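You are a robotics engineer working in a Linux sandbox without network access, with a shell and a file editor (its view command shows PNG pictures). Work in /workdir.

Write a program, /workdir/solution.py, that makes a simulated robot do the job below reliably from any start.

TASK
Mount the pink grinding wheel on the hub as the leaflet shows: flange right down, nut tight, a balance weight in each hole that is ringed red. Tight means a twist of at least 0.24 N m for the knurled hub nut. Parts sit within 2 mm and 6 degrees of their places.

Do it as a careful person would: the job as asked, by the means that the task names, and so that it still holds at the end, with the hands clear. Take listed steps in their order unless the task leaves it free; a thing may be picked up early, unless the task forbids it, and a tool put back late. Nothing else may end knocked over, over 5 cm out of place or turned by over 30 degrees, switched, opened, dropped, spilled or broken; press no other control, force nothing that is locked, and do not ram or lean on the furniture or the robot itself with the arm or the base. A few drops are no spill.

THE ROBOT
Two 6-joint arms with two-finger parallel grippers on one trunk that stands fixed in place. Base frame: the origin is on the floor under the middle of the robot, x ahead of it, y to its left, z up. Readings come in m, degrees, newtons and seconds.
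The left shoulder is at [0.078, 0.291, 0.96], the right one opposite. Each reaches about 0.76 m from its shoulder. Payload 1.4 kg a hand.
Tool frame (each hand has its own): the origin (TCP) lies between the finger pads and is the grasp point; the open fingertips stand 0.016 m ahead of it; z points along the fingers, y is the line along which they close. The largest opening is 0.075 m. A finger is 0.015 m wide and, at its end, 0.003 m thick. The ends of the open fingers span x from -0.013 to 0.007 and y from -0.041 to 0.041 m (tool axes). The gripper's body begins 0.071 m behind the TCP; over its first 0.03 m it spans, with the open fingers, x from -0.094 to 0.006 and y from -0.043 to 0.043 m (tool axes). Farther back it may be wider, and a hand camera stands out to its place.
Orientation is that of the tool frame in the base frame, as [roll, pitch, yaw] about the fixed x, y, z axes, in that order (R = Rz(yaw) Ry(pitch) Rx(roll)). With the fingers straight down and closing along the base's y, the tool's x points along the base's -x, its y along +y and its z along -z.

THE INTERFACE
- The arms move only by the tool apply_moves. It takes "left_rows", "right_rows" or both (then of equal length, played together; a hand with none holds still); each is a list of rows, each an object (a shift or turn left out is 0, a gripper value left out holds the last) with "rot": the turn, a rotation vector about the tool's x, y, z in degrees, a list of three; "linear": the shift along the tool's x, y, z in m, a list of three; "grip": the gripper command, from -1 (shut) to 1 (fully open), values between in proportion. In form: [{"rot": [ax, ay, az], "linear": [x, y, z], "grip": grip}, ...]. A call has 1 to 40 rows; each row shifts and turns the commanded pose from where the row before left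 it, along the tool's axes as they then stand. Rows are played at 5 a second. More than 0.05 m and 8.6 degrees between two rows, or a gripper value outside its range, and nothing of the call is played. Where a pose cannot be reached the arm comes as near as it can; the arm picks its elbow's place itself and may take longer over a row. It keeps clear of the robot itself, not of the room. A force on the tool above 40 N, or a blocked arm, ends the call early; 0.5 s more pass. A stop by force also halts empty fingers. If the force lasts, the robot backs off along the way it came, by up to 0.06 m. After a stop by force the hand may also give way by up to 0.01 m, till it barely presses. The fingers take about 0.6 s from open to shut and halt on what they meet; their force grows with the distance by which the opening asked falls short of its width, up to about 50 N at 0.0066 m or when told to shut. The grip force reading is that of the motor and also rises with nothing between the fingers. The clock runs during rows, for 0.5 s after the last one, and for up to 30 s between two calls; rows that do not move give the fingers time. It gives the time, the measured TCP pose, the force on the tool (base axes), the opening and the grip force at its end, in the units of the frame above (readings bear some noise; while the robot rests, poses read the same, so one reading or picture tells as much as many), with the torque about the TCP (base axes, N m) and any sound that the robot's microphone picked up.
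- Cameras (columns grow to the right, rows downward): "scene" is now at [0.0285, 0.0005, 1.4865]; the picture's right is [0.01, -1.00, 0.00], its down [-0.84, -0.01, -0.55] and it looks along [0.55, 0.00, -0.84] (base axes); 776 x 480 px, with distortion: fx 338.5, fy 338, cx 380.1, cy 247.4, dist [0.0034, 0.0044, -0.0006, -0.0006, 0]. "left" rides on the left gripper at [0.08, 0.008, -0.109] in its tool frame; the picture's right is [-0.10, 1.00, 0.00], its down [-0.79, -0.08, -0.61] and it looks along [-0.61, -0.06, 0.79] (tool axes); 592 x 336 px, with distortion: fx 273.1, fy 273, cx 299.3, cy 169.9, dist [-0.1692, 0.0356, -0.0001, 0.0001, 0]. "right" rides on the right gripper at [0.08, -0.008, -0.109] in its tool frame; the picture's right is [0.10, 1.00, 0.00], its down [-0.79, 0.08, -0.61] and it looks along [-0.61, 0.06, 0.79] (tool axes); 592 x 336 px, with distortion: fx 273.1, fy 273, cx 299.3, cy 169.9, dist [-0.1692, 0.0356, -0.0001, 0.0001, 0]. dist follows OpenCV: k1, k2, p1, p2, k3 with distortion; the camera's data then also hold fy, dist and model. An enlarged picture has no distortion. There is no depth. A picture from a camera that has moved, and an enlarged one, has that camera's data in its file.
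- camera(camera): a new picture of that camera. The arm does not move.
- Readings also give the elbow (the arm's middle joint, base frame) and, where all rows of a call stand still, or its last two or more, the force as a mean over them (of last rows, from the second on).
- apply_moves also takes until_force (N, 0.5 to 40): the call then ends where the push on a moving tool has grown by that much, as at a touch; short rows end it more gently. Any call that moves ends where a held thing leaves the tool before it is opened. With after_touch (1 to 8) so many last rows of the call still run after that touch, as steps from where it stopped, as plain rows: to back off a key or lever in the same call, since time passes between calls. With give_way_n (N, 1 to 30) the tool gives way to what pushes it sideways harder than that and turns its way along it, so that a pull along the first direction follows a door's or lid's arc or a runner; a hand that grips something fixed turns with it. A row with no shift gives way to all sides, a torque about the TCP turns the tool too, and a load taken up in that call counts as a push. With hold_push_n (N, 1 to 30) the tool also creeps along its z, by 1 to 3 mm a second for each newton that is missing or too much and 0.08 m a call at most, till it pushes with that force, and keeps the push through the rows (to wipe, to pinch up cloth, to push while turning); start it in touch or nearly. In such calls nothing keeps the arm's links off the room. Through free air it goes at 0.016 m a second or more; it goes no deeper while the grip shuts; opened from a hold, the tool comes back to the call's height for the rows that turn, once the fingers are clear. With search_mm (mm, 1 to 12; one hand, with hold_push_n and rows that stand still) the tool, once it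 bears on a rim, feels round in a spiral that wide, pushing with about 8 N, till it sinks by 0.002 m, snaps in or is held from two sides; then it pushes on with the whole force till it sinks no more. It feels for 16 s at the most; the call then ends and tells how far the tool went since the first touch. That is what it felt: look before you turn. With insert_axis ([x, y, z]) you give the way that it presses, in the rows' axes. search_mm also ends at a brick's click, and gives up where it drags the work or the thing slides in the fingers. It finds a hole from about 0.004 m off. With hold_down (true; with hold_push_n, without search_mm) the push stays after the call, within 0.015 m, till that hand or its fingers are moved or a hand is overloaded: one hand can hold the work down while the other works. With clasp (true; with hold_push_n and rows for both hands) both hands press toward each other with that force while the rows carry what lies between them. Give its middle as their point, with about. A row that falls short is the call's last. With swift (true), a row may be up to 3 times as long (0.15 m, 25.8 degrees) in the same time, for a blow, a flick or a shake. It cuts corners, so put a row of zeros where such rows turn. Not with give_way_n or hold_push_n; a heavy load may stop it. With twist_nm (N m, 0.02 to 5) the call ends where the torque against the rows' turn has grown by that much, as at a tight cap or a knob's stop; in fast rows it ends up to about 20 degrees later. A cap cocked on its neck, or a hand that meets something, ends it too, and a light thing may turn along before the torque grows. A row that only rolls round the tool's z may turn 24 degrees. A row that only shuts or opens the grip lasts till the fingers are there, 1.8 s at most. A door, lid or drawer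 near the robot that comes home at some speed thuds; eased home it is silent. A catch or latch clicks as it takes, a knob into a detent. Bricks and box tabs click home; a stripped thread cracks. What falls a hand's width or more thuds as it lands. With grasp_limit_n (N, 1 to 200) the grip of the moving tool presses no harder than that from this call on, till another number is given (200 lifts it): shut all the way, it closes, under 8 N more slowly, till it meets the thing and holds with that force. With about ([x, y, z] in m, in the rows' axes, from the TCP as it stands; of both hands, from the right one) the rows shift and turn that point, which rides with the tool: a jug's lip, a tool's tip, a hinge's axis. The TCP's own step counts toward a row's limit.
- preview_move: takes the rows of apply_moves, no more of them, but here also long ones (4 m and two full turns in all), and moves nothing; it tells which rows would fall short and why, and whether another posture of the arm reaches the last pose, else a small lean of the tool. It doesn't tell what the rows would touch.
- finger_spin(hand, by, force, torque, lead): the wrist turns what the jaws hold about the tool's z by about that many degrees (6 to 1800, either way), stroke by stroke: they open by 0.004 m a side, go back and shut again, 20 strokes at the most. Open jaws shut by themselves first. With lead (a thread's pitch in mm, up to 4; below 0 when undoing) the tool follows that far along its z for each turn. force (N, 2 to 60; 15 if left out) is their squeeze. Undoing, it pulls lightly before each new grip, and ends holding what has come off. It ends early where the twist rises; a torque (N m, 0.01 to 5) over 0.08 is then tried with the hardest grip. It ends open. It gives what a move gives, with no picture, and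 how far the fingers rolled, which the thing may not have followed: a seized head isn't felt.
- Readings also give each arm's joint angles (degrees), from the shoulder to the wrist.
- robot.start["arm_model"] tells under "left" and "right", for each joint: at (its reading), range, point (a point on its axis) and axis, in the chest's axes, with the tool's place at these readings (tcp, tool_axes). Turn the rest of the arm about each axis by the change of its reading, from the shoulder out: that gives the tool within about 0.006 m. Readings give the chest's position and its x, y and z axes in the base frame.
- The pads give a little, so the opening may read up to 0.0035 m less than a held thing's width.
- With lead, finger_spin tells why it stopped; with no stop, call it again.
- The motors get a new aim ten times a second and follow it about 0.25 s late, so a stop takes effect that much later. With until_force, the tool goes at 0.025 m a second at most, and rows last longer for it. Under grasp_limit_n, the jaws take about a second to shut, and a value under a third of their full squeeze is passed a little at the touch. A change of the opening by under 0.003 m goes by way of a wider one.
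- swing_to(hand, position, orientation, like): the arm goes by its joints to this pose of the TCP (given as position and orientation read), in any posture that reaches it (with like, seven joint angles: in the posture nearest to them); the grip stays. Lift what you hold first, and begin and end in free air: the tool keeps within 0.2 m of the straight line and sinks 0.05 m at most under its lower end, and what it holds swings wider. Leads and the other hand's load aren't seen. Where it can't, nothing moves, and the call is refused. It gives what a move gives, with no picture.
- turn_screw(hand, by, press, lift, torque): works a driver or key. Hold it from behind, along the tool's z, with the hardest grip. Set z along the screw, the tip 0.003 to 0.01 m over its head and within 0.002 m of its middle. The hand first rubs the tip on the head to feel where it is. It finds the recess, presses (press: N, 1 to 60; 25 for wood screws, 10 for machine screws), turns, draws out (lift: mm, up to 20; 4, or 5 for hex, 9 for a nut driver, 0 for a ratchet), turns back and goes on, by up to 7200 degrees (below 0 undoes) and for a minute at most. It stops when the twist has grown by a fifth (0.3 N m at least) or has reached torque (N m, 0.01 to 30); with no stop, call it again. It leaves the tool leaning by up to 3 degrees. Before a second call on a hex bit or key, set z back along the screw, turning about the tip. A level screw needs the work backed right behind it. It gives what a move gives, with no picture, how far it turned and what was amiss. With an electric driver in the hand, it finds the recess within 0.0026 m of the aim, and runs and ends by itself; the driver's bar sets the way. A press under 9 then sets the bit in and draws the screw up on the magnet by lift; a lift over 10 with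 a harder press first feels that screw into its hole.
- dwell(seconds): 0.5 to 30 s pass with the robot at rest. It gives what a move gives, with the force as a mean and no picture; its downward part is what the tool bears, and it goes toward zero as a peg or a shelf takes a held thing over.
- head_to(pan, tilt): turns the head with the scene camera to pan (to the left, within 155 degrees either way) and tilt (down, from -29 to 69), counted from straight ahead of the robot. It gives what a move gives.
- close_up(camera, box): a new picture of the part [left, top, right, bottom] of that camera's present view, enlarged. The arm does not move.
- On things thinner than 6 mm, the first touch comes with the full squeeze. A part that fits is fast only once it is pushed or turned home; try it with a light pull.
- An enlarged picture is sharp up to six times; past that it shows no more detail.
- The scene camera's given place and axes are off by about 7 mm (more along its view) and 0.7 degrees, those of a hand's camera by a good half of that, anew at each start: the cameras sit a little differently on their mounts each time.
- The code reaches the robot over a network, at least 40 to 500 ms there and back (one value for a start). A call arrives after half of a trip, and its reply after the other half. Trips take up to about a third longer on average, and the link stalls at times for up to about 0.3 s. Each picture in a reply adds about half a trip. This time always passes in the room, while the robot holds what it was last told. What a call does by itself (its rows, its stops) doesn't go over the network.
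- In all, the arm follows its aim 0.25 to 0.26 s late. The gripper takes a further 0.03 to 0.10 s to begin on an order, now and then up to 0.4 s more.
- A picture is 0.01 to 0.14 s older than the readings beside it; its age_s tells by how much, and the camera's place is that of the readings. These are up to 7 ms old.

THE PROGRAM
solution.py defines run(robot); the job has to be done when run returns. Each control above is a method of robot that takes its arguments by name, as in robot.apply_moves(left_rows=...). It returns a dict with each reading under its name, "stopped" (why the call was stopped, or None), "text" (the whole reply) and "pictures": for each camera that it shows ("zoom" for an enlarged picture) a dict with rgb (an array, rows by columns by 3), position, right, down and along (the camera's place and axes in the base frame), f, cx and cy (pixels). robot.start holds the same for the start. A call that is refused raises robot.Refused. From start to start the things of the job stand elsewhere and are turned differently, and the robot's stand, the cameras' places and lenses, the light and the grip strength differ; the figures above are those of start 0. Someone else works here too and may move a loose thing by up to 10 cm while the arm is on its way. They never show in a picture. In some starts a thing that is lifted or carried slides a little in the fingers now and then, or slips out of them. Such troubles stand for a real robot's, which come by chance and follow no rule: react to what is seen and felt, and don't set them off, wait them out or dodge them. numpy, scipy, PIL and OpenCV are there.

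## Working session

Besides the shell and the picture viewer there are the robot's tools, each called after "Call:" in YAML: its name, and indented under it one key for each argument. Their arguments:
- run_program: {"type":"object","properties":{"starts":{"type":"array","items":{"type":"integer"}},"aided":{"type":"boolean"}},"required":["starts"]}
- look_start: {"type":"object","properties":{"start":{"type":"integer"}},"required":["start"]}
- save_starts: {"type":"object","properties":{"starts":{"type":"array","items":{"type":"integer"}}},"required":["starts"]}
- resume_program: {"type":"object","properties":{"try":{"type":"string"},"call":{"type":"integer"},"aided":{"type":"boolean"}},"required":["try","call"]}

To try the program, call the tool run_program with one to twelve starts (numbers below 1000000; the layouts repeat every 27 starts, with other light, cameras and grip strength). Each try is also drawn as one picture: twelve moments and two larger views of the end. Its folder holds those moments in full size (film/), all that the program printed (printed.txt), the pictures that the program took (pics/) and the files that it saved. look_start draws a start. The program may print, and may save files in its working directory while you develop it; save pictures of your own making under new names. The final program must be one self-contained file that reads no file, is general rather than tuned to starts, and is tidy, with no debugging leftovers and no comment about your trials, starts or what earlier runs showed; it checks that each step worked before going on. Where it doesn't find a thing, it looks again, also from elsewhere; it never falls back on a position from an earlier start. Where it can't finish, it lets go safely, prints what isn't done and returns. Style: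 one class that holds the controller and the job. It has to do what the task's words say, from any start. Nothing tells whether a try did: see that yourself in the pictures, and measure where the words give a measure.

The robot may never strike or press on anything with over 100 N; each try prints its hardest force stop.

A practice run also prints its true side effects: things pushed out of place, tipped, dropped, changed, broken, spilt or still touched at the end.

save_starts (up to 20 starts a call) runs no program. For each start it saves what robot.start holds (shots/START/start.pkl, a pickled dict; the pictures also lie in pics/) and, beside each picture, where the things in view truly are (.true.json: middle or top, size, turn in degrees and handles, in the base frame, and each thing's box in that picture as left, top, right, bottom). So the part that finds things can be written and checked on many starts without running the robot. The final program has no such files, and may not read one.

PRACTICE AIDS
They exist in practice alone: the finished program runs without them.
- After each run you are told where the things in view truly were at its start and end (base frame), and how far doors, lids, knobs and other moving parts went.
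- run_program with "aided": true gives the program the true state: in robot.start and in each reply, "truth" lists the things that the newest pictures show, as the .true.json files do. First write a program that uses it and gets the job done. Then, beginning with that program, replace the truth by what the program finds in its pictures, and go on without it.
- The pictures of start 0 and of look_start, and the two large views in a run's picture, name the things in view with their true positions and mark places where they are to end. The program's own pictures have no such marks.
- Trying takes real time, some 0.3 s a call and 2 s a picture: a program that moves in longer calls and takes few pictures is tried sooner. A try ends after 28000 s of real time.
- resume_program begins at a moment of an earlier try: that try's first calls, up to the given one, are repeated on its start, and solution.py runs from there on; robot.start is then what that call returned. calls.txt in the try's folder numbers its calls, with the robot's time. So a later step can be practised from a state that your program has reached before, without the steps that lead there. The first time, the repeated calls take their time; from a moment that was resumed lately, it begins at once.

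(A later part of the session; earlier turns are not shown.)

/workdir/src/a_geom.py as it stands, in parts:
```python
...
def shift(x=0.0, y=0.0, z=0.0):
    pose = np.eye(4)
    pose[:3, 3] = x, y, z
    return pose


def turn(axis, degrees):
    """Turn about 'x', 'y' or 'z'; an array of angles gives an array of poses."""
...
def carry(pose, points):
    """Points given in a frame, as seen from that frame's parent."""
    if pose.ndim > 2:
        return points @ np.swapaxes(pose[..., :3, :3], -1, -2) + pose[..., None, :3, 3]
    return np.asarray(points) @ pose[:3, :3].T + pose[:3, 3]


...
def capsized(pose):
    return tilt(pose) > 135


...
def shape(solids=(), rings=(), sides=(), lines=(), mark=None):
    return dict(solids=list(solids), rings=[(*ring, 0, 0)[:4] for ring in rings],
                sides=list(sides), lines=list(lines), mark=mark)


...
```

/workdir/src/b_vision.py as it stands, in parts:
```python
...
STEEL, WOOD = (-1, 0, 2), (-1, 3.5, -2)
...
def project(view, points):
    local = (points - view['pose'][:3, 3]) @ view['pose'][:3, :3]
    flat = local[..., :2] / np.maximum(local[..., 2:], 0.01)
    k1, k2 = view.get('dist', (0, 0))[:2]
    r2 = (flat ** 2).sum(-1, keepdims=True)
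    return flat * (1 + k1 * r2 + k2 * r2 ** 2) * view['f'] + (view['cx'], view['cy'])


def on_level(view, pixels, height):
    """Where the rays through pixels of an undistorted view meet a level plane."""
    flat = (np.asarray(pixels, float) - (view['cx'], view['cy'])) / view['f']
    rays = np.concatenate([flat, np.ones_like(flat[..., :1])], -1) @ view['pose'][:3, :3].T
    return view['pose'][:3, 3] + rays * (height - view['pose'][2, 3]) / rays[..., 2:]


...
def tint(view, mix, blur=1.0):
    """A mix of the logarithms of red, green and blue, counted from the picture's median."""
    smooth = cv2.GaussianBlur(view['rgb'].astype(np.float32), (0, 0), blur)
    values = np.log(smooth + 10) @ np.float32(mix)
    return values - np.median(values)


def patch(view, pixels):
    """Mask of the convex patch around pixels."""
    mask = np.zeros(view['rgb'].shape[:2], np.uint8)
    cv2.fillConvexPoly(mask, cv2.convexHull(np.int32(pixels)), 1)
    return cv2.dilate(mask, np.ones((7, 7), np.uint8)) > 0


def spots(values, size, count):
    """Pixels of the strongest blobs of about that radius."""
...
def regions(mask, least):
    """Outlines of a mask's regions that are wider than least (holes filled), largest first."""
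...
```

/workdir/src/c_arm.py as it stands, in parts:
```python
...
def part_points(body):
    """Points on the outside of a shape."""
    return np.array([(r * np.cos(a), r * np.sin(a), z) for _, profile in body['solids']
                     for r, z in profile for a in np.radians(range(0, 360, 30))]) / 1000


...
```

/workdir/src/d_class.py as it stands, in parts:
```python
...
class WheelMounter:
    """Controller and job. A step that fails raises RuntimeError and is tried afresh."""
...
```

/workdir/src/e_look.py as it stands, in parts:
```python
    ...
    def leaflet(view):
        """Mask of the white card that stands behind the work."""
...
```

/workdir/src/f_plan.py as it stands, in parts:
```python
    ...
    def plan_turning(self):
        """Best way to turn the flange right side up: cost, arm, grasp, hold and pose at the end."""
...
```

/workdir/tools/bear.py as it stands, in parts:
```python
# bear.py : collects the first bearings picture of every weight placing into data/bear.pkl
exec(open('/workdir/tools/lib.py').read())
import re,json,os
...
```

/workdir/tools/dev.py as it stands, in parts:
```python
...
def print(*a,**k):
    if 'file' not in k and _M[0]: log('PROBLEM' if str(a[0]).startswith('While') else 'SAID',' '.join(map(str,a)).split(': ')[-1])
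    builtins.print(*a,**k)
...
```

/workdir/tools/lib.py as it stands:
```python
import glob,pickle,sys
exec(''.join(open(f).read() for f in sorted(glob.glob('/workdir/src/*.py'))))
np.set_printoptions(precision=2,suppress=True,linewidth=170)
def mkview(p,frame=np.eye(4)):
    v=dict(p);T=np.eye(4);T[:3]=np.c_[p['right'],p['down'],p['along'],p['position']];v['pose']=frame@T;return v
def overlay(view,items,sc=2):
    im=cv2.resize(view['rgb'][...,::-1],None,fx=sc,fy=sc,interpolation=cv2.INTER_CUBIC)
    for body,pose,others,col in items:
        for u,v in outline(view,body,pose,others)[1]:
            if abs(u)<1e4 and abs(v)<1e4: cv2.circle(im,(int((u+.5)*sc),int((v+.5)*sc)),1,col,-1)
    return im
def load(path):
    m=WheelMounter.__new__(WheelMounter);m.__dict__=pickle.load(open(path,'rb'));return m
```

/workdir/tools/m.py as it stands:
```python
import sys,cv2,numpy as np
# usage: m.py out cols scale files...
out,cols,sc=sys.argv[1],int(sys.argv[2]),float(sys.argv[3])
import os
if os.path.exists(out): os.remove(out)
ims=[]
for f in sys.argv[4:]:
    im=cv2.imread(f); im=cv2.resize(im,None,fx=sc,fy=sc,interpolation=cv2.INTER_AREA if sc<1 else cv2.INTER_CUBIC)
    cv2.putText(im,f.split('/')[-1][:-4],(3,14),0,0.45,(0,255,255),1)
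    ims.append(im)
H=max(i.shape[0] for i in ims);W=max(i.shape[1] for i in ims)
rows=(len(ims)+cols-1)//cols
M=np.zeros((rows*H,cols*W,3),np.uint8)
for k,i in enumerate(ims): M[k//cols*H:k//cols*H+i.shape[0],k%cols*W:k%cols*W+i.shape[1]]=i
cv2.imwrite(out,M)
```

```bash
cd /workdir && awk -F'[][ ]' '$2>=154 && $2<=217' runs/077_start20/log.txt | cut -c1-130 | grep -v "q 0.[0-2]" | head -40; echo;  awk -F'[][ ]' '$2>=345 && $2<=394' runs/077_start3/log.txt | cut -c1-170 | grep -v "q 0.[0-3]\|tap\|fit flange q 0.[6-9].*tilt 17"; python3 tools/m.py /tmp/m.png 2 0.8 runs/077_start20/pics/16[4-6]_zoom.png runs/077_start3/pics/33[5-7]_zoom.png runs/077_start3/pics/38[7-9]_zoom.png 2>&1 | tail -1; ls runs/077_start20/pics/16* runs/077_start3/pics/3[38]* | grep scene.png
```

```text
[154 t198.0]   fit weight q 0.74 d [ 1.8 -1.3 -0.8  0.  -0.6 -0. ] at [453.6 -83.5 727.5] tilt 0.6
[154 t198.0] PLAN flange 6.3 right lean 120 [  6.  57. 100. -24. -47.  57.] [ 31.  48. 108. -17.  37. -53.] [ 556.95 -171.54  748.
[154 t198.0] PICK ['right', 'flange', 'disc', 0.02]
[155 t206.3]   grip (0.075,) 0.0747 0.0
[156 t211.9]     follow r 1 [  3.  48. 107. -19. -49.  54.] err [ 0.25  0.09  0.79 -0.23  0.37  0.02] bias [-0.1 -0.1 -0.2 -0.1 -0
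[157 t211.9]   fit flange q 0.35 d [25.7  6.6  8.7  1.3 -4.  -0. ] at [585.3 -67.2 759.7] tilt 175.4
[157 t211.9] PROBLEM the flange is not where it was
[157 t211.9] SURVEY []
[159 t218.9]     follow r 1 [-50.  -5.  85.  80.  -0.   0.] err [ 0.25  0.01 -0.02 -0.09 -0.26  0.24] bias [-0.1 -0.2 -0.2 -0.1 -0
[164 t221.0]   fit flange q 0.48 d [-24.8  -2.7   6.3  -0.    0.   -1.2] at [487.7  48.3 832.2] tilt 0.3
[175 t221.0]   fit nut q 0.67 d [-0.6 -0.2 -2.7 -0.1  0.3  0.1] at [381.3  28.6 725.5] tilt 0.3
[176 t221.0]   fit weight q 0.67 d [ 1.3 -0.8 -1.9 -0.  -0.5 -0. ] at [ 355.  -153.3  726.3] tilt 0.5
[176 t221.0]   fit weight q 0.31 d [  3.2   5.1  -0.5   0.    0.2 -25.7] at [ 342.8 -147.5  733.8] tilt 90.2
[177 t221.0]   fit weight q 0.74 d [ 1.7 -1.3 -0.5  0.  -0.6 -0. ] at [453.5 -83.5 727.8] tilt 0.6
[183 t221.0]   fit flange q 0.36 d [ 7.9 12.2 42.6  3.   0.4  2.4] at [592.9 851.  792.8] tilt 177.0
[184 t221.0]   fit flange q 0.41 d [ 6.2  2.9 53.8 -1.5  2.   3.4] at [588.1 845.  804. ] tilt 177.5
[187 t221.0]   fit flange q 0.30 d [-1.4  8.7 23.9 -1.5  0.7 40.2] at [489.4  39.5 752.2] tilt 1.6
[187 t221.0]   fit flange q 0.37 d [-11.7  17.8  21.6   0.8   1.4  -2.3] at [479.   48.6 771.9] tilt 178.4
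[189 t237.5]   grip (0.075,) 0.075 0.2
[190 t242.5]     follow l 1 [-7. 45. 64. 54. 34. 55.] err [-0.24  0.18  0.62 -0.26  0.35 -0.16] bias [ 0.2 -0.  -0.4  0.1  0.1  0.
[191 t242.5]   fit x q 0.81 d [-3.  -2.3 -0.3  0.7  0.4 -0.6] at [510.   49.  727.9] tilt 0.8
[193 t242.5]   fit flange q 0.30 d [18.5 -6.4  5.2 -1.3 -2.4 -4.1] at [720.3 -19.5 755.4] tilt 177.3
[194 t242.5]   fit flange q 0.33 d [-50.7   7.7  45.1   2.7   1.    1.9] at [661.6  45.5 795.4] tilt 177.2
[195 t242.5]   fit flange q 0.43 d [ 4.7 30.2 30.9 -1.1  0.8 -0. ] at [513.1 109.9 781.1] tilt 178.7
[197 t242.5]   fit flange q 0.45 d [ 1.5 -6.3 24.8 -0.1  0.1 24.1] at [462.2 -29.9 753.1] tilt 0.2
[197 t242.5]   fit flange q 0.38 d [ 4.5  3.7  1.5 -0.3 -0.4 -0.2] at [465.2 -19.9 751.8] tilt 179.5
[199 t252.0]     follow l 1 [50. -5. 85. 80. -0.  0.] err [ 0.17  0.11 -0.01 -0.1  -0.    0.07] bias [ 0.2 -0.  -0.4  0.1  0.1  0.
[207 t257.6]   grip (0.075,) 0.0747 0.0
[208 t263.0]     follow r 1 [ 17.  46.  60.  46. -34. -44.] err [-0.09  0.13 -0.12  0.19 -0.35 -0.15] bias [-0.1 -0.2 -0.1 -0.1 -0
[209 t263.0]   fit x q 0.76 d [ 0.9 -3.3  2.9  0.5 -1.2  0.9] at [513.9  48.  731.2] tilt 1.6
[215 t263.0]   fit flange q 0.76 d [17.6 12.9 -0.6  1.1 -0.4  0.1] at [614.1 -42.3 749.6] tilt 178.8
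[216 t272.3]     follow r 1 [-50.  -5.  85.  80.  -0.  -0.] err [ 0.23  0.16 -0.22  0.16 -0.2  -0.16] bias [-0.2 -0.2 -0.1 -0.2  0
[217 t273.2] PROBLEM there is no safe way to turn the flange over
[217 t273.2] SURVEY []

[346 t373.1]   fit flange q 0.48 d [-10.5 -21.8  14.   -0.6   0.8   0.1] at [353.2  18.8 737.8] tilt 1.0
[347 t373.1]   fit nut q 0.75 d [-8.3  3.1  3.  -0.3  0.4 -0. ] at [265.2 156.6 726.7] tilt 0.5
[348 t373.1]   fit weight q 0.68 d [ 0.9 -0.  -0.6  0.   0.2  0. ] at [406.9   9.4 723.2] tilt 0.2
[348 t373.1]   fit weight q 0.40 d [ 2.6 -0.1 -0.1 -0.   0.1  0.8] at [394.6   9.3 729.6] tilt 90.1
[349 t373.1]   fit weight q 0.72 d [ 1.4 -1.  -1.  -0.1  0.5 -0.2] at [ 478.6 -120.4  722.8] tilt 0.5
[349 t373.1] PLAN flange 5.0 left lean 135 [-67.  49.  97.  27. -44.   7.] [ 39.  50. 109.  59.  49.  50.] [297.93 349.11 738.93]
[349 t373.1] PICK ['left', 'flange', 'disc', 0.02]
[350 t377.8]   grip (0.075,) 0.0748 0.1
[351 t383.8]     follow l 2 [-71.  44.  95.  37. -44.   2.] err [-0.52 -0.04  0.54 -0.97  0.43  0.07] bias [-0.1  0.1 -0.7  0.5 -0.  -0.4] lag [0.3 1.5 1.4 1.8 1.3 0.8]
[353 t385.4]   grip (0.03,) 0.0302 0.0
[354 t387.3]     follow l 1 [-71.  46.  95.  36. -44.   1.] err [ 0.37  0.15 -0.01 -0.4   0.15  0.2 ] bias [-0.1  0.1 -0.7  0.5 -0.  -0.4] lag [0.3 1.5 1.4 1.7 1.3 0.8]
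[355 t387.3]   settle 1 calls, left [-2.  -0.4  1.2  0.2 -0.1 -0.2]
[356 t389.7]     follow l 1 [-68.  49.  97.  29. -44.   5.] err [-0.24  0.24  0.19  0.23 -0.13 -0.17] bias [-0.   0.1 -0.7  0.5 -0.  -0.4] lag [0.3 1.4 1.3 1.8 1.3 0.8]
[367 t397.6]   settle 11 calls, left [ 0.7 -0.7 -0.8 -0.3  0.8 -0. ]
[368 t399.0]   grip (0,) 0.0108 56.0
[369 t402.2]     follow l 2 [-68.  42.  93.  39. -52.   5.] err [ 0.38  0.61 -1.14  0.56 -1.51 -0.17] bias [-0.  -0.1 -0.5  0.4 -0.  -0.4] lag [0.3 1.5 1.2 1.7 1.3 0.8]
[369 t402.2] SET_DOWN ['left']
[371 t411.8]     follow l 3 [ 40.  39. 110.  69.  48.  51.] err [-0.01  0.46 -1.07  1.23 -0.04 -0.11] bias [-0.  -0.2 -0.1  0.  -0.  -0.3] lag [0.3 1.5 1.1 1.6 1.3 0.8]
[372 t411.8] TEXT apply_moves ["left hand out of reach, approached as far as the arm can: row 6 (row 6: the arm would meet the robot's body; short by 0.007 m and 0.0 degr
[372 t413.7]   STOPPED at [ 39.9  45.5 111.2  62.8  48.3  50.9] F [-0.5, 1.2, -0.8] rows 9 [[47.3, 112.1, 62.8], [47.3, 112.1, 62.8], [45.5, 111.0, 64.3]]
[373 t414.5]   RESYNC at [ 39.7  45.3 111.3  62.6  48.3  50.8] cmd [ 39.9  44.7 111.1  66.7  50.7  49.7] F [-0.8, -1.1, -3.9]
[373 t414.5]     follow l 2 [ 40.  45. 111.  63.  48.  51.] err [ 0.01 -1.04  0.22  2.14 -0.14 -0.17] bias [-0.   0.1 -0.2 -0.3 -0.  -0.3] lag [0.3 1.6 1.1 1.7 1.3 0.8]
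[374 t414.5] TEXT apply_moves ["left hand out of reach, approached as far as the arm can: row 3 (row 3: the arm would meet the robot's body; short by 0.005 m and 1.0 degr
[374 t415.6]   STOPPED at [ 39.7  45.8 111.2  62.6  48.3  50.7] F [0.3, 0.5, -1.1] rows 30 [[49.8, 109.8, 60.7], [49.2, 110.3, 61.2], [48.5, 110.5, 61.7]]
[375 t416.4]   RESYNC at [ 39.8  45.6 111.4  62.7  48.4  50.7] cmd [ 39.7  45.3 111.1  66.3  50.6  49.5] F [-0.9, -0.7, -2.7]
[375 t416.4]     work_in () got [ 0.07  0.4   0.07  0.07  0.03 -0.05] lead [-0.07  0.1  -0.12 -0.05 -0.11 -0.01]
[375 t416.4] PROBLEM something is under the flange
[375 t416.4] SET_DOWN ['left']
[377 t426.0]     follow l 3 [-69.  41.  94.  38. -51.   5.] err [-0.31  0.15  0.08 -1.28 -0.15 -0.49] bias [ 0.1  0.  -0.3  0.1  0.1 -0.1] lag [0.3 1.6 1.1 1.6 1.3 0.8]
[378 t428.4]     follow l 2 [-69.  47.  96.  32. -51.   5.] err [-0.33  0.2  -0.15  0.12 -0.12 -0.63] bias [ 0.1 -0.  -0.2  0.   0.1 -0. ] lag [0.3 1.5 1.1 1.6 1.3 0.8]
[379 t434.9]     work_in () got [ 0.03  1.79 -0.16 -1.51 -1.8   1.26] lead [ 0.3   0.12  0.52 -0.95  2.01 -0.64]
[379 t434.9] RELEASE ['left']
[382 t438.4]   grip (0.055,) 0.0545 0.2
[383 t440.6]     follow l 1 [-73.  47.  93.  39. -52.   0.] err [ 0.19 -0.09  0.51 -0.45  0.3   0.34] bias [-0.   0.  -0.1  0.1  0.  -0.1] lag [0.3 1.5 1.2 1.7 1.3 0.9]
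[383 t440.6] SURVEY []
[384 t446.6]     follow l 3 [50. -4. 84. 81. -0.  0.] err [ 0.01  0.81 -0.68  0.76 -0.12  0.13] bias [-0.1 -0.2  0.  -0.   0.  -0.1] lag [0.3 1.4 1.1 1.6 1.3 0.9]
[390 t449.1]   fit flange q 0.44 d [-21.2  -8.2   6.3  -0.    0.1   0.3] at [430.4 148.3 827.7] tilt 0.4
[391 t449.1]   fit flange q 0.47 d [-2.5  0.6 13.4 -0.6  0.6 12.2] at [354.   15.3 737.2] tilt 0.8
[392 t449.1]   fit nut q 0.73 d [-8.3  3.1  2.8 -0.3  0.4 -0.1] at [265.2 156.7 726.6] tilt 0.5
[393 t449.1]   fit weight q 0.53 d [-0.1  0.6 -0.6  1.2  0.5  1.9] at [425.4   7.9 723.2] tilt 1.3
[393 t449.1]   fit weight q 0.64 d [ 1.9  1.5  0.2 -0.1 -0.8 -3.9] at [413.3   8.8 730. ] tilt 89.2
[394 t449.1]   fit weight q 0.68 d [ 1.4 -1.  -1.2 -0.   0.5 -0. ] at [ 478.7 -120.4  722.6] tilt 0.5
[394 t449.1] PLAN flange 5.4 right lean 130 [ 48.  36. 149. -53.  -8. -95.] [ 61.  66.  76. -21. -15.  83.] [298.53 316.75 739.09]
[394 t449.1] PICK ['right', 'flange', 'disc', 0.02]

runs/077_start20/pics/168_scene.png
```

```bash
cd /workdir && awk -F'[][ ]' '$2>=60 && $2<=240' runs/077_start3/log.txt | cut -c1-200 | grep -E "PLAN|SIGHT|PROBLEM|STOPPED|SET_DOWN|PLACE|settle|RELEASE|TEXT" | awk 'NR<14 || NR%4==0 || !/SIGHT/' | cut -c1-170; python3 tools/m.py /tmp/m.png 2 0.8 runs/077_start20/pics/169_zoom.png runs/077_start3/fit019[0-2]_wheel.jpg
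```

```text
[76 t92.8] PLAN wheel 9.2 left lean 90 [ 13.  30.  93.  54.  -0. -53.] [-54.  56. 131. -77. -81.  70.] [451.42 156.39 799.91]
[81 t107.6]   settle 0 calls, left [-0.8  0.9 -1.5  0.   0.4 -0.4]
[83 t112.0]   settle 1 calls, left [-0.3  1.  -1.4  0.   0.3  0.2]
[85 t115.7] PLACE ['left']
[94 t127.8]   SIGHT from seat [ 3.8  1.  84.7] axis [3.2 0.8] yaw -151.9
[98 t130.6]   SIGHT from seat [-0.5  1.9 61.8] axis [3.5 0.6] yaw -152.4
[102 t132.8]   SIGHT from seat [-0.8  2.3 58.3] axis [3.6 0.7] yaw -152.3
[106 t135.3]   SIGHT from seat [-0.   0.8 59.9] axis [2.9 1.8] yaw -152.9
[106 t135.3]   settle 15 calls, left [ 0.6 -1.5 -1.1  0.4 -0.2  0.3]
[110 t137.8]   SIGHT from seat [-2.6  2.8 50.8] axis [4.2 0.1] yaw -152.5
[114 t139.2]   SIGHT from seat [-2.4  2.8 50.5] axis [4.3 0. ] yaw -152.7
[118 t141.7]   SIGHT from seat [ 2.8 -3.4 32.5] axis [0.  5.4] yaw -152.1
[122 t144.1]   SIGHT from seat [ 2.5 -3.2 31.7] axis [-0.8  6.6] yaw -152.0
[134 t151.8]   SIGHT from seat [ 3.7 -2.8 31.4] axis [-0.8  5.9] yaw -151.2
[150 t161.9]   SIGHT from seat [ 0.7 -0.  31.7] axis [-1.1  6.4] yaw -149.7
[166 t171.6]   SIGHT from seat [ 0.6 -0.8 30.6] axis [0.5 6.3] yaw -149.1
[182 t181.1]   SIGHT from seat [ 2.5 -3.3 32.6] axis [1.9 4.4] yaw -148.9
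[193 t189.1] PROBLEM the left hand does not get into place
[193 t189.1] RELEASE ['left']
[208 t205.2] PLAN wheel 1.9 right lean 90 [ 57.  49. 121. -65.  11. -76.] [ 28.  71.  88. -63. -58.  88.] [451.48 156.34 799.6 ]
[214 t222.9]   settle 1 calls, left [-1.9  1.8  1.  -0.4  0.   0.4]
[218 t230.5]   settle 3 calls, left [ 1.2  0.  -1.1 -0.4 -0.2 -1.1]
[220 t231.7] TEXT apply_moves ['stopped in row 10 (right hand): the force on the tool passed its limit at 40 N (the readings are from after the stop); the commanded pose 
[220 t234.3]   STOPPED at [ 55.3  44.2 121.1 -55.3   6.4 -76.1] F [3.8, 3.9, -3.7] rows 12 [[37.2, 122.4, -64.1], [34.9, 122.6, -61.9], [34.9, 122.6, -61.9]]
[222 t235.1] TEXT apply_moves ['stopped in row 15 (right hand): the force on the tool passed its limit at 40 N (the readings are from after the stop); the commanded pose 
[222 t238.5]   STOPPED at [ 55.2  44.1 121.1 -55.2   6.3 -76.1] F [4.5, 5.2, -6.3] rows 16 [[34.9, 122.6, -65.1], [34.9, 122.6, -65.1], [34.9, 122.6, -65.1]]
[223 t239.3] PROBLEM the right arm was stopped in row 15 (right hand): the force on the tool passed its limit at 40 N (the readings are from after the stop); the commande
[223 t239.3] RELEASE ['right']
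[238 t254.3] PLAN wheel 1.9 right lean 90 [ 57.  49. 121. -65.  11. -76.] [ 28.  71.  88. -63. -58.  88.] [451.48 156.34 799.6 ]
```

View /tmp/m.png

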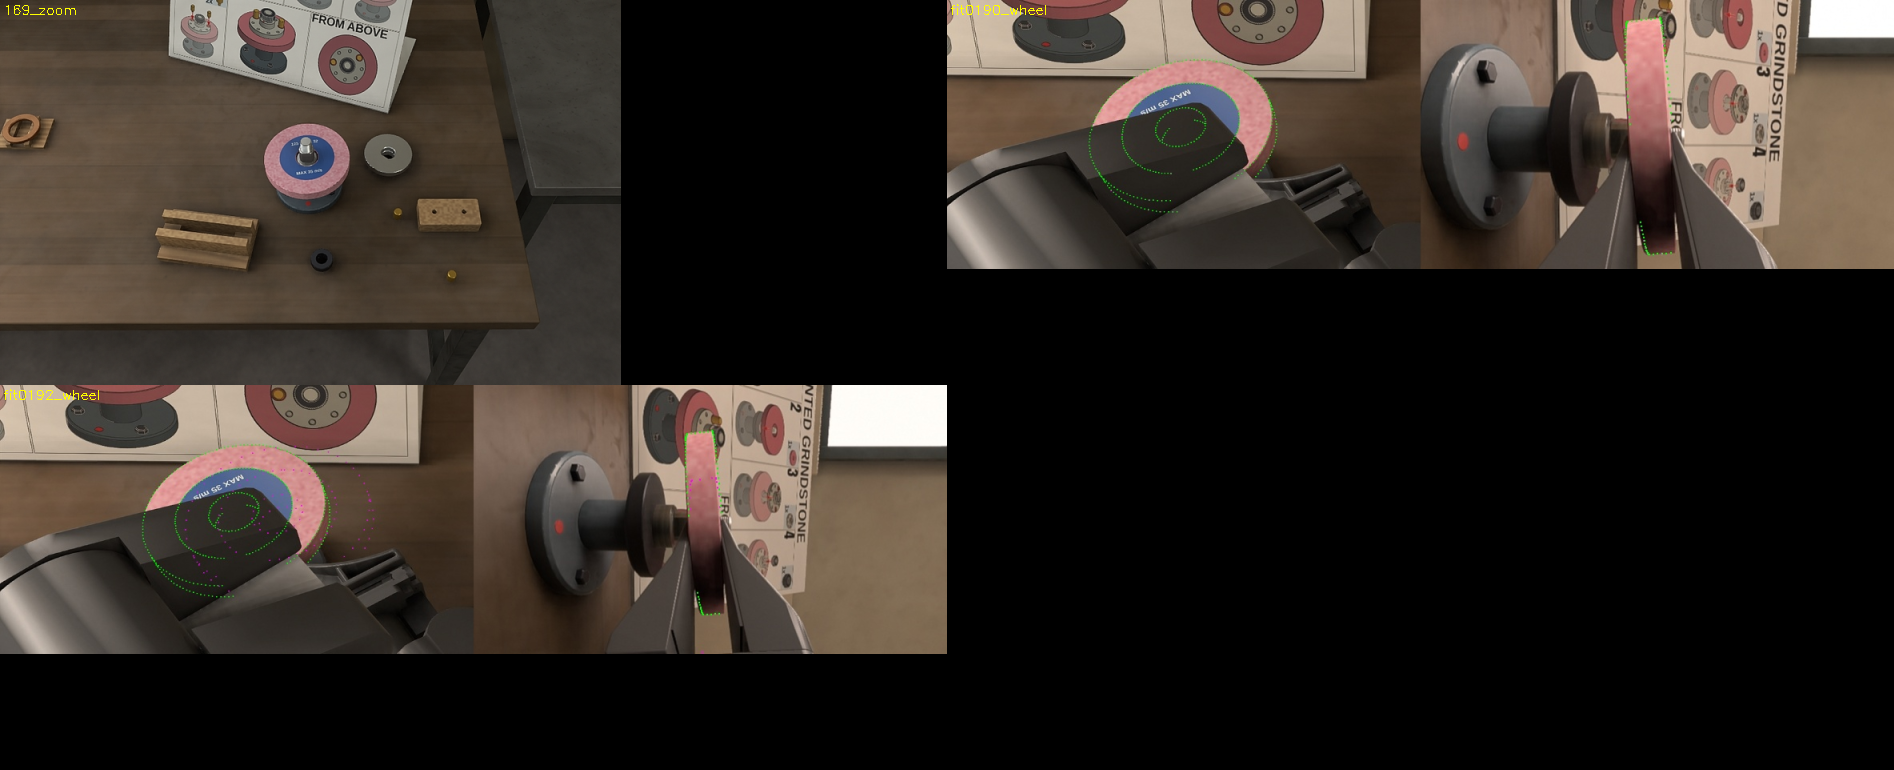

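```bash
cd /workdir && awk -F'[][ ]' '$2>=55 && $2<=76' runs/077_start3/log.txt | grep "fit flange" | grep -v "q 0.[0-3]" | cut -c1-130; mkdir -p data/flips; cat > /tmp/t5.py <<'EOF'
exec(open('tools/lib.py').read())
import json,os,shutil
def pic(p):
    d=json.load(open(p+'.json'));d['rgb']=cv2.imread(p+'.png')[...,::-1].copy();return mkview(d)
cases=[]
for f in sorted(glob.glob('runs/07[67]_*/cp*_flange.pkl')):
    m=load(f);d=os.path.dirname(f);n=int(f.split('/cp')[1][:4])
    if '076_start16' in f: continue
    if '077_start20' in f and n==177: m.poses['flange']=shift(.614,-.042,.75)@turn('x',180)
    if 'flange' in m.poses and capsized(m.poses['flange']):
        sc=[p for p in sorted(glob.glob(d+'/pics/*scene.png')) if np.array_equal(cv2.imread(p)[...,::-1],m.scene['rgb'])][0]
        v=pic(d+'/pics/%03d_zoom'%(int(sc.split('/')[-1][:3])+1));cases.append((f,m.__dict__,v))
pickle.dump(cases,open('data/flips/cases.pkl','wb'))
EOF
python3 /tmp/t5.py; cat > /tmp/t6.py <<'EOF'
exec(open('tools/lib.py').read())
cues=[((-1,0,2),.03),((-1,0,1),.03),((-1,0,1),.022),((-1,0,1.3),.03),((0,-1,0),.008),((0,-1,0),.012)]
for f,d,view in pickle.load(open('data/flips/cases.pkl','rb')):
    m=WheelMounter.__new__(WheelMounter);m.__dict__=d
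    places = on_level(view, np.indices(view['rgb'].shape[1::-1]).T, m.bench)[..., :2]
    free = np.any([norm(places - arm.base[:2], axis=2) < 0.78 for arm in m.arms], 0)&~m.leaflet(view)
    for o in('hub','wheel'): free &= ~patch(view, project(view, carry(m.poses[o], part_points(m.shapes[o]))))
    r=[]
    for c,rad in cues:
        S=list(spots(tint(view,c)*free,rad*view['f']/.88,20))
        e=[norm((on_level(view,s,m.bench+.01)-m.poses['flange'][:3,3])[:2]) for s in S]
        r.append(next((i+1 for i,x in enumerate(e) if x<.04),99))
    print(f[5:],r, round(m.plan_turning()[0],1))
EOF
python3 /tmp/t6.py
```

```text
076_start11/cp0152_flange.pkl [1, 2, 2, 1, 1, 2] 13.2
076_start4/cp0189_flange.pkl [1, 1, 2, 1, 2, 7] 7.0
077_start13/cp0141_flange.pkl [1, 2, 14, 1, 1, 6] 15.6
077_start16/cp0163_flange.pkl [1, 1, 1, 1, 10, 99] 5.9
077_start18/cp0180_flange.pkl [1, 1, 2, 1, 1, 1] 6.6
077_start20/cp0154_flange.pkl [1, 1, 2, 1, 2, 12] 6.3
077_start20/cp0177_flange.pkl [7, 99, 99, 10, 99, 99] 227.9
077_start22/cp0152_flange.pkl [1, 1, 2, 1, 1, 1] 12.4
077_start24/cp0215_flange.pkl [1, 2, 2, 1, 2, 1] 5.6
077_start3/cp0349_flange.pkl [1, 1, 2, 1, 1, 1] 5.0
077_start3/cp0394_flange.pkl [1, 1, 2, 1, 1, 1] 5.4
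077_start7/cp0160_flange.pkl [1, 2, 2, 1, 9, 99] 4.4
077_start9/cp0155_flange.pkl [1, 1, 2, 1, 1, 8] 4.6
077_start9/cp0174_flange.pkl [1, 1, 2, 1, 15, 99] 4.2
```

```bash
cd /workdir && cat > /tmp/t7.py <<'EOF'
exec(open('tools/lib.py').read())
import json,os
def pic(p):
    d=json.load(open(p+'.json'));d['rgb']=cv2.imread(p+'.png')[...,::-1].copy();return mkview(d)
rows=[]
for f in ('runs/077_start20/cp0177_flange.pkl','runs/077_start3/cp0076_wheel.pkl'):
    m=load(f);d=os.path.dirname(f)
    sc=[p for p in sorted(glob.glob(d+'/pics/*scene.png')) if np.array_equal(cv2.imread(p)[...,::-1],m.scene['rgb'])][0]
    v=pic(d+'/pics/%03d_zoom'%(int(sc.split('/')[-1][:3])+1));print(m.poses.keys())
    im=v['rgb'][...,::-1].copy();im[m.leaflet(v),0]=255
    for x,y,r,z in m.clutter: cv2.circle(im,tuple(int(a) for a in project(v,np.array([x,y,z]))),2,(0,255,0),-1)
    rows.append(np.hstack([im,cv2.cvtColor(np.uint8(np.clip(tint(v,STEEL)*100+128,0,255)),cv2.COLOR_GRAY2BGR)]))
cv2.imwrite('/tmp/m.png',np.vstack(rows))
EOF
python3 /tmp/t7.py
```

```text
dict_keys(['hub', 'wheel', 'nut', 'first weight', 'second weight'])
dict_keys(['hub', 'wheel', 'nut', 'first weight', 'second weight'])
```

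View /tmp/m.png

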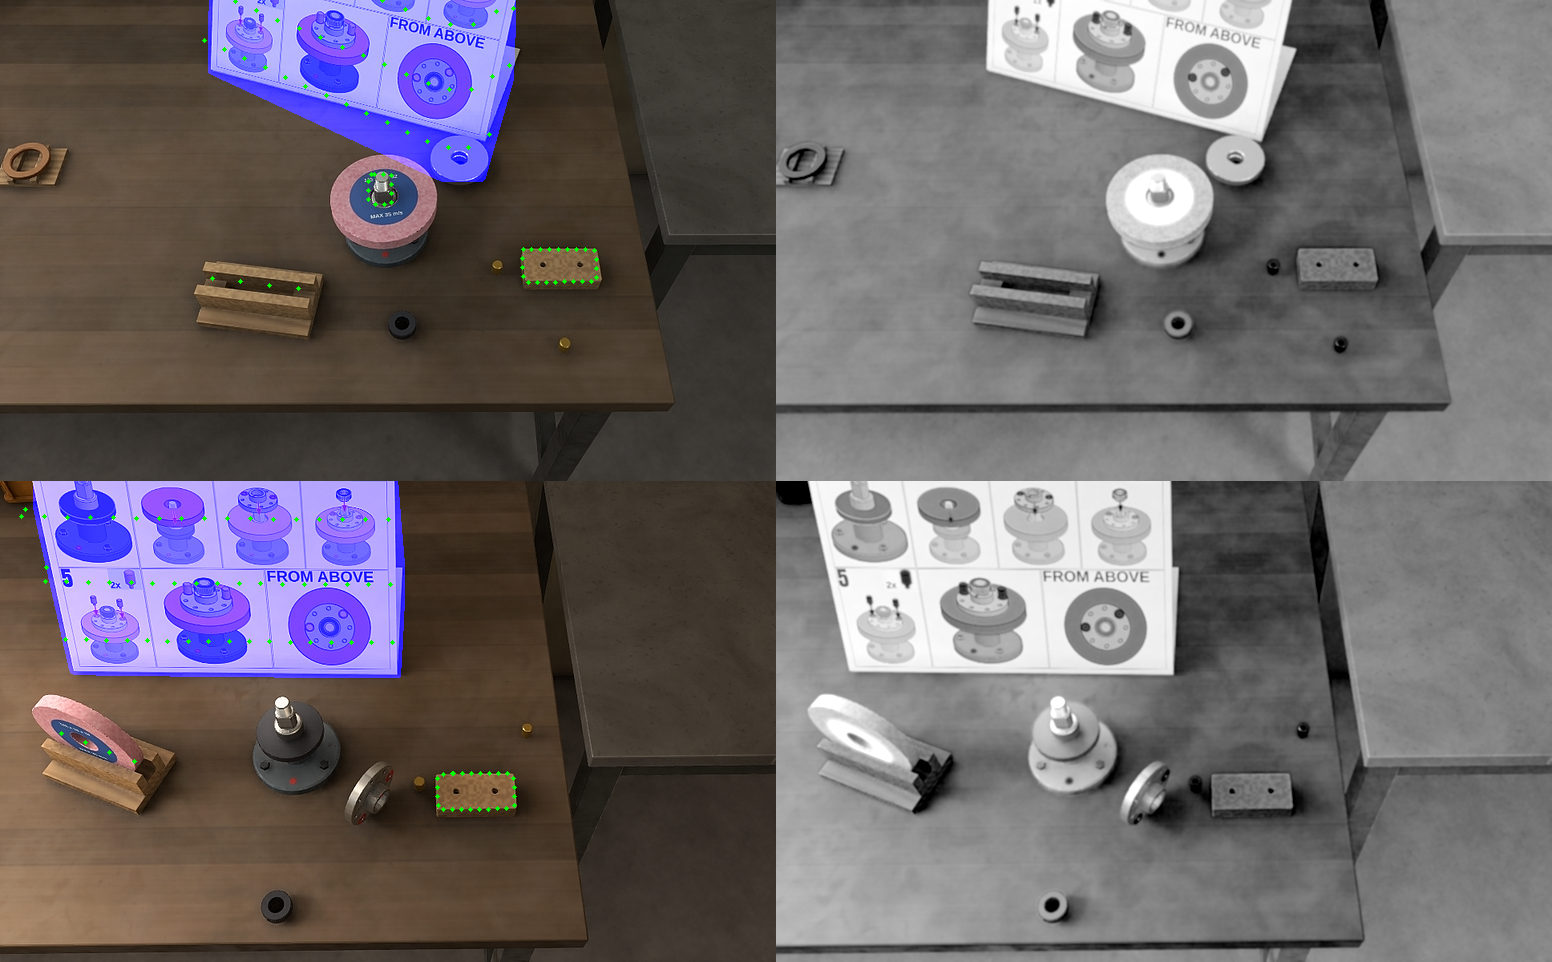

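```bash
cd /workdir && cat > /tmp/t8.py <<'EOF'
exec(open('tools/lib.py').read())
import json,os
def pic(p):
    d=json.load(open(p+'.json'));d['rgb']=cv2.imread(p+'.png')[...,::-1].copy();return mkview(d)
def leaflet(view,k):
    grey = tint(view, (-1, 1, 0), 1.5)
    bright = cv2.morphologyEx(tint(view, (0, 1, 0)), cv2.MORPH_TOPHAT, np.ones((61, 61)))
    white = (grey > np.percentile(grey, 85) - 0.1) & (bright > 0.3)
    white[0] = True
    cards = regions(white, k)
    return patch(view, cards[0]) if cards else np.zeros(white.shape, bool)
V=[(f,v) for f,_,v in pickle.load(open('data/flips/cases.pkl','rb')) if 'start20' in f]
for d in sorted(glob.glob('runs/07[123]_*')):
    sc=sorted(glob.glob(d+'/pics/*scene.png'))[1]
    V.append((d,pic(d+'/pics/%03d_zoom'%(int(sc.split('/')[-1][:3])+1))))
ims=[]
for f,v in V[1:31]:
    a,b=leaflet(v,31),leaflet(v,61)
    print(f[-8:],a.sum(),b.sum(),(a.sum(0)-b.sum(0))[b.any(0)].max(),end=' | ')
    im=v['rgb'][...,::-1].copy();im[a,0]=255;im[a&~b]=(0,0,255);ims.append(cv2.resize(im[:300],None,fx=.36,fy=.36,interpolation=cv2.INTER_AREA))
cv2.imwrite('/tmp/m.png',np.vstack([np.hstack(ims[i:i+5]) for i in range(0,30,5)]))
EOF
python3 /tmp/t8.py
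```

```text
ange.pkl 41572 33078 51 | start125 34494 34231 3 | start126 36513 36079 4 | start127 42424 42263 1 | start128 40069 39145 37 | start129 30008 29880 1 | start130 40335 40101 2 | start131 48783 48522 1 | start132 20767 20324 5 | start133 40074 39859 4 | start134 22383 22115 2 | start135 38963 38796 2 | start136 39836 39528 2 | start138 72093 71828 26 | start139 52986 52735 5 | start140 40263 40010 3 | start141 41661 41342 3 | start142 39957 39708 3 | start143 30284 30028 3 | start144 33300 32970 4 | start145 33671 32996 38 | start146 48389 47901 8 | start147 36164 35995 1 | start148 45201 44851 19 | start149 35472 35216 6 | start150 48590 47876 40 | start151 38709 38400 3 | start152 34833 34474 5 | start153 34208 33754 5 | start154 42699 42478 5 | 
```

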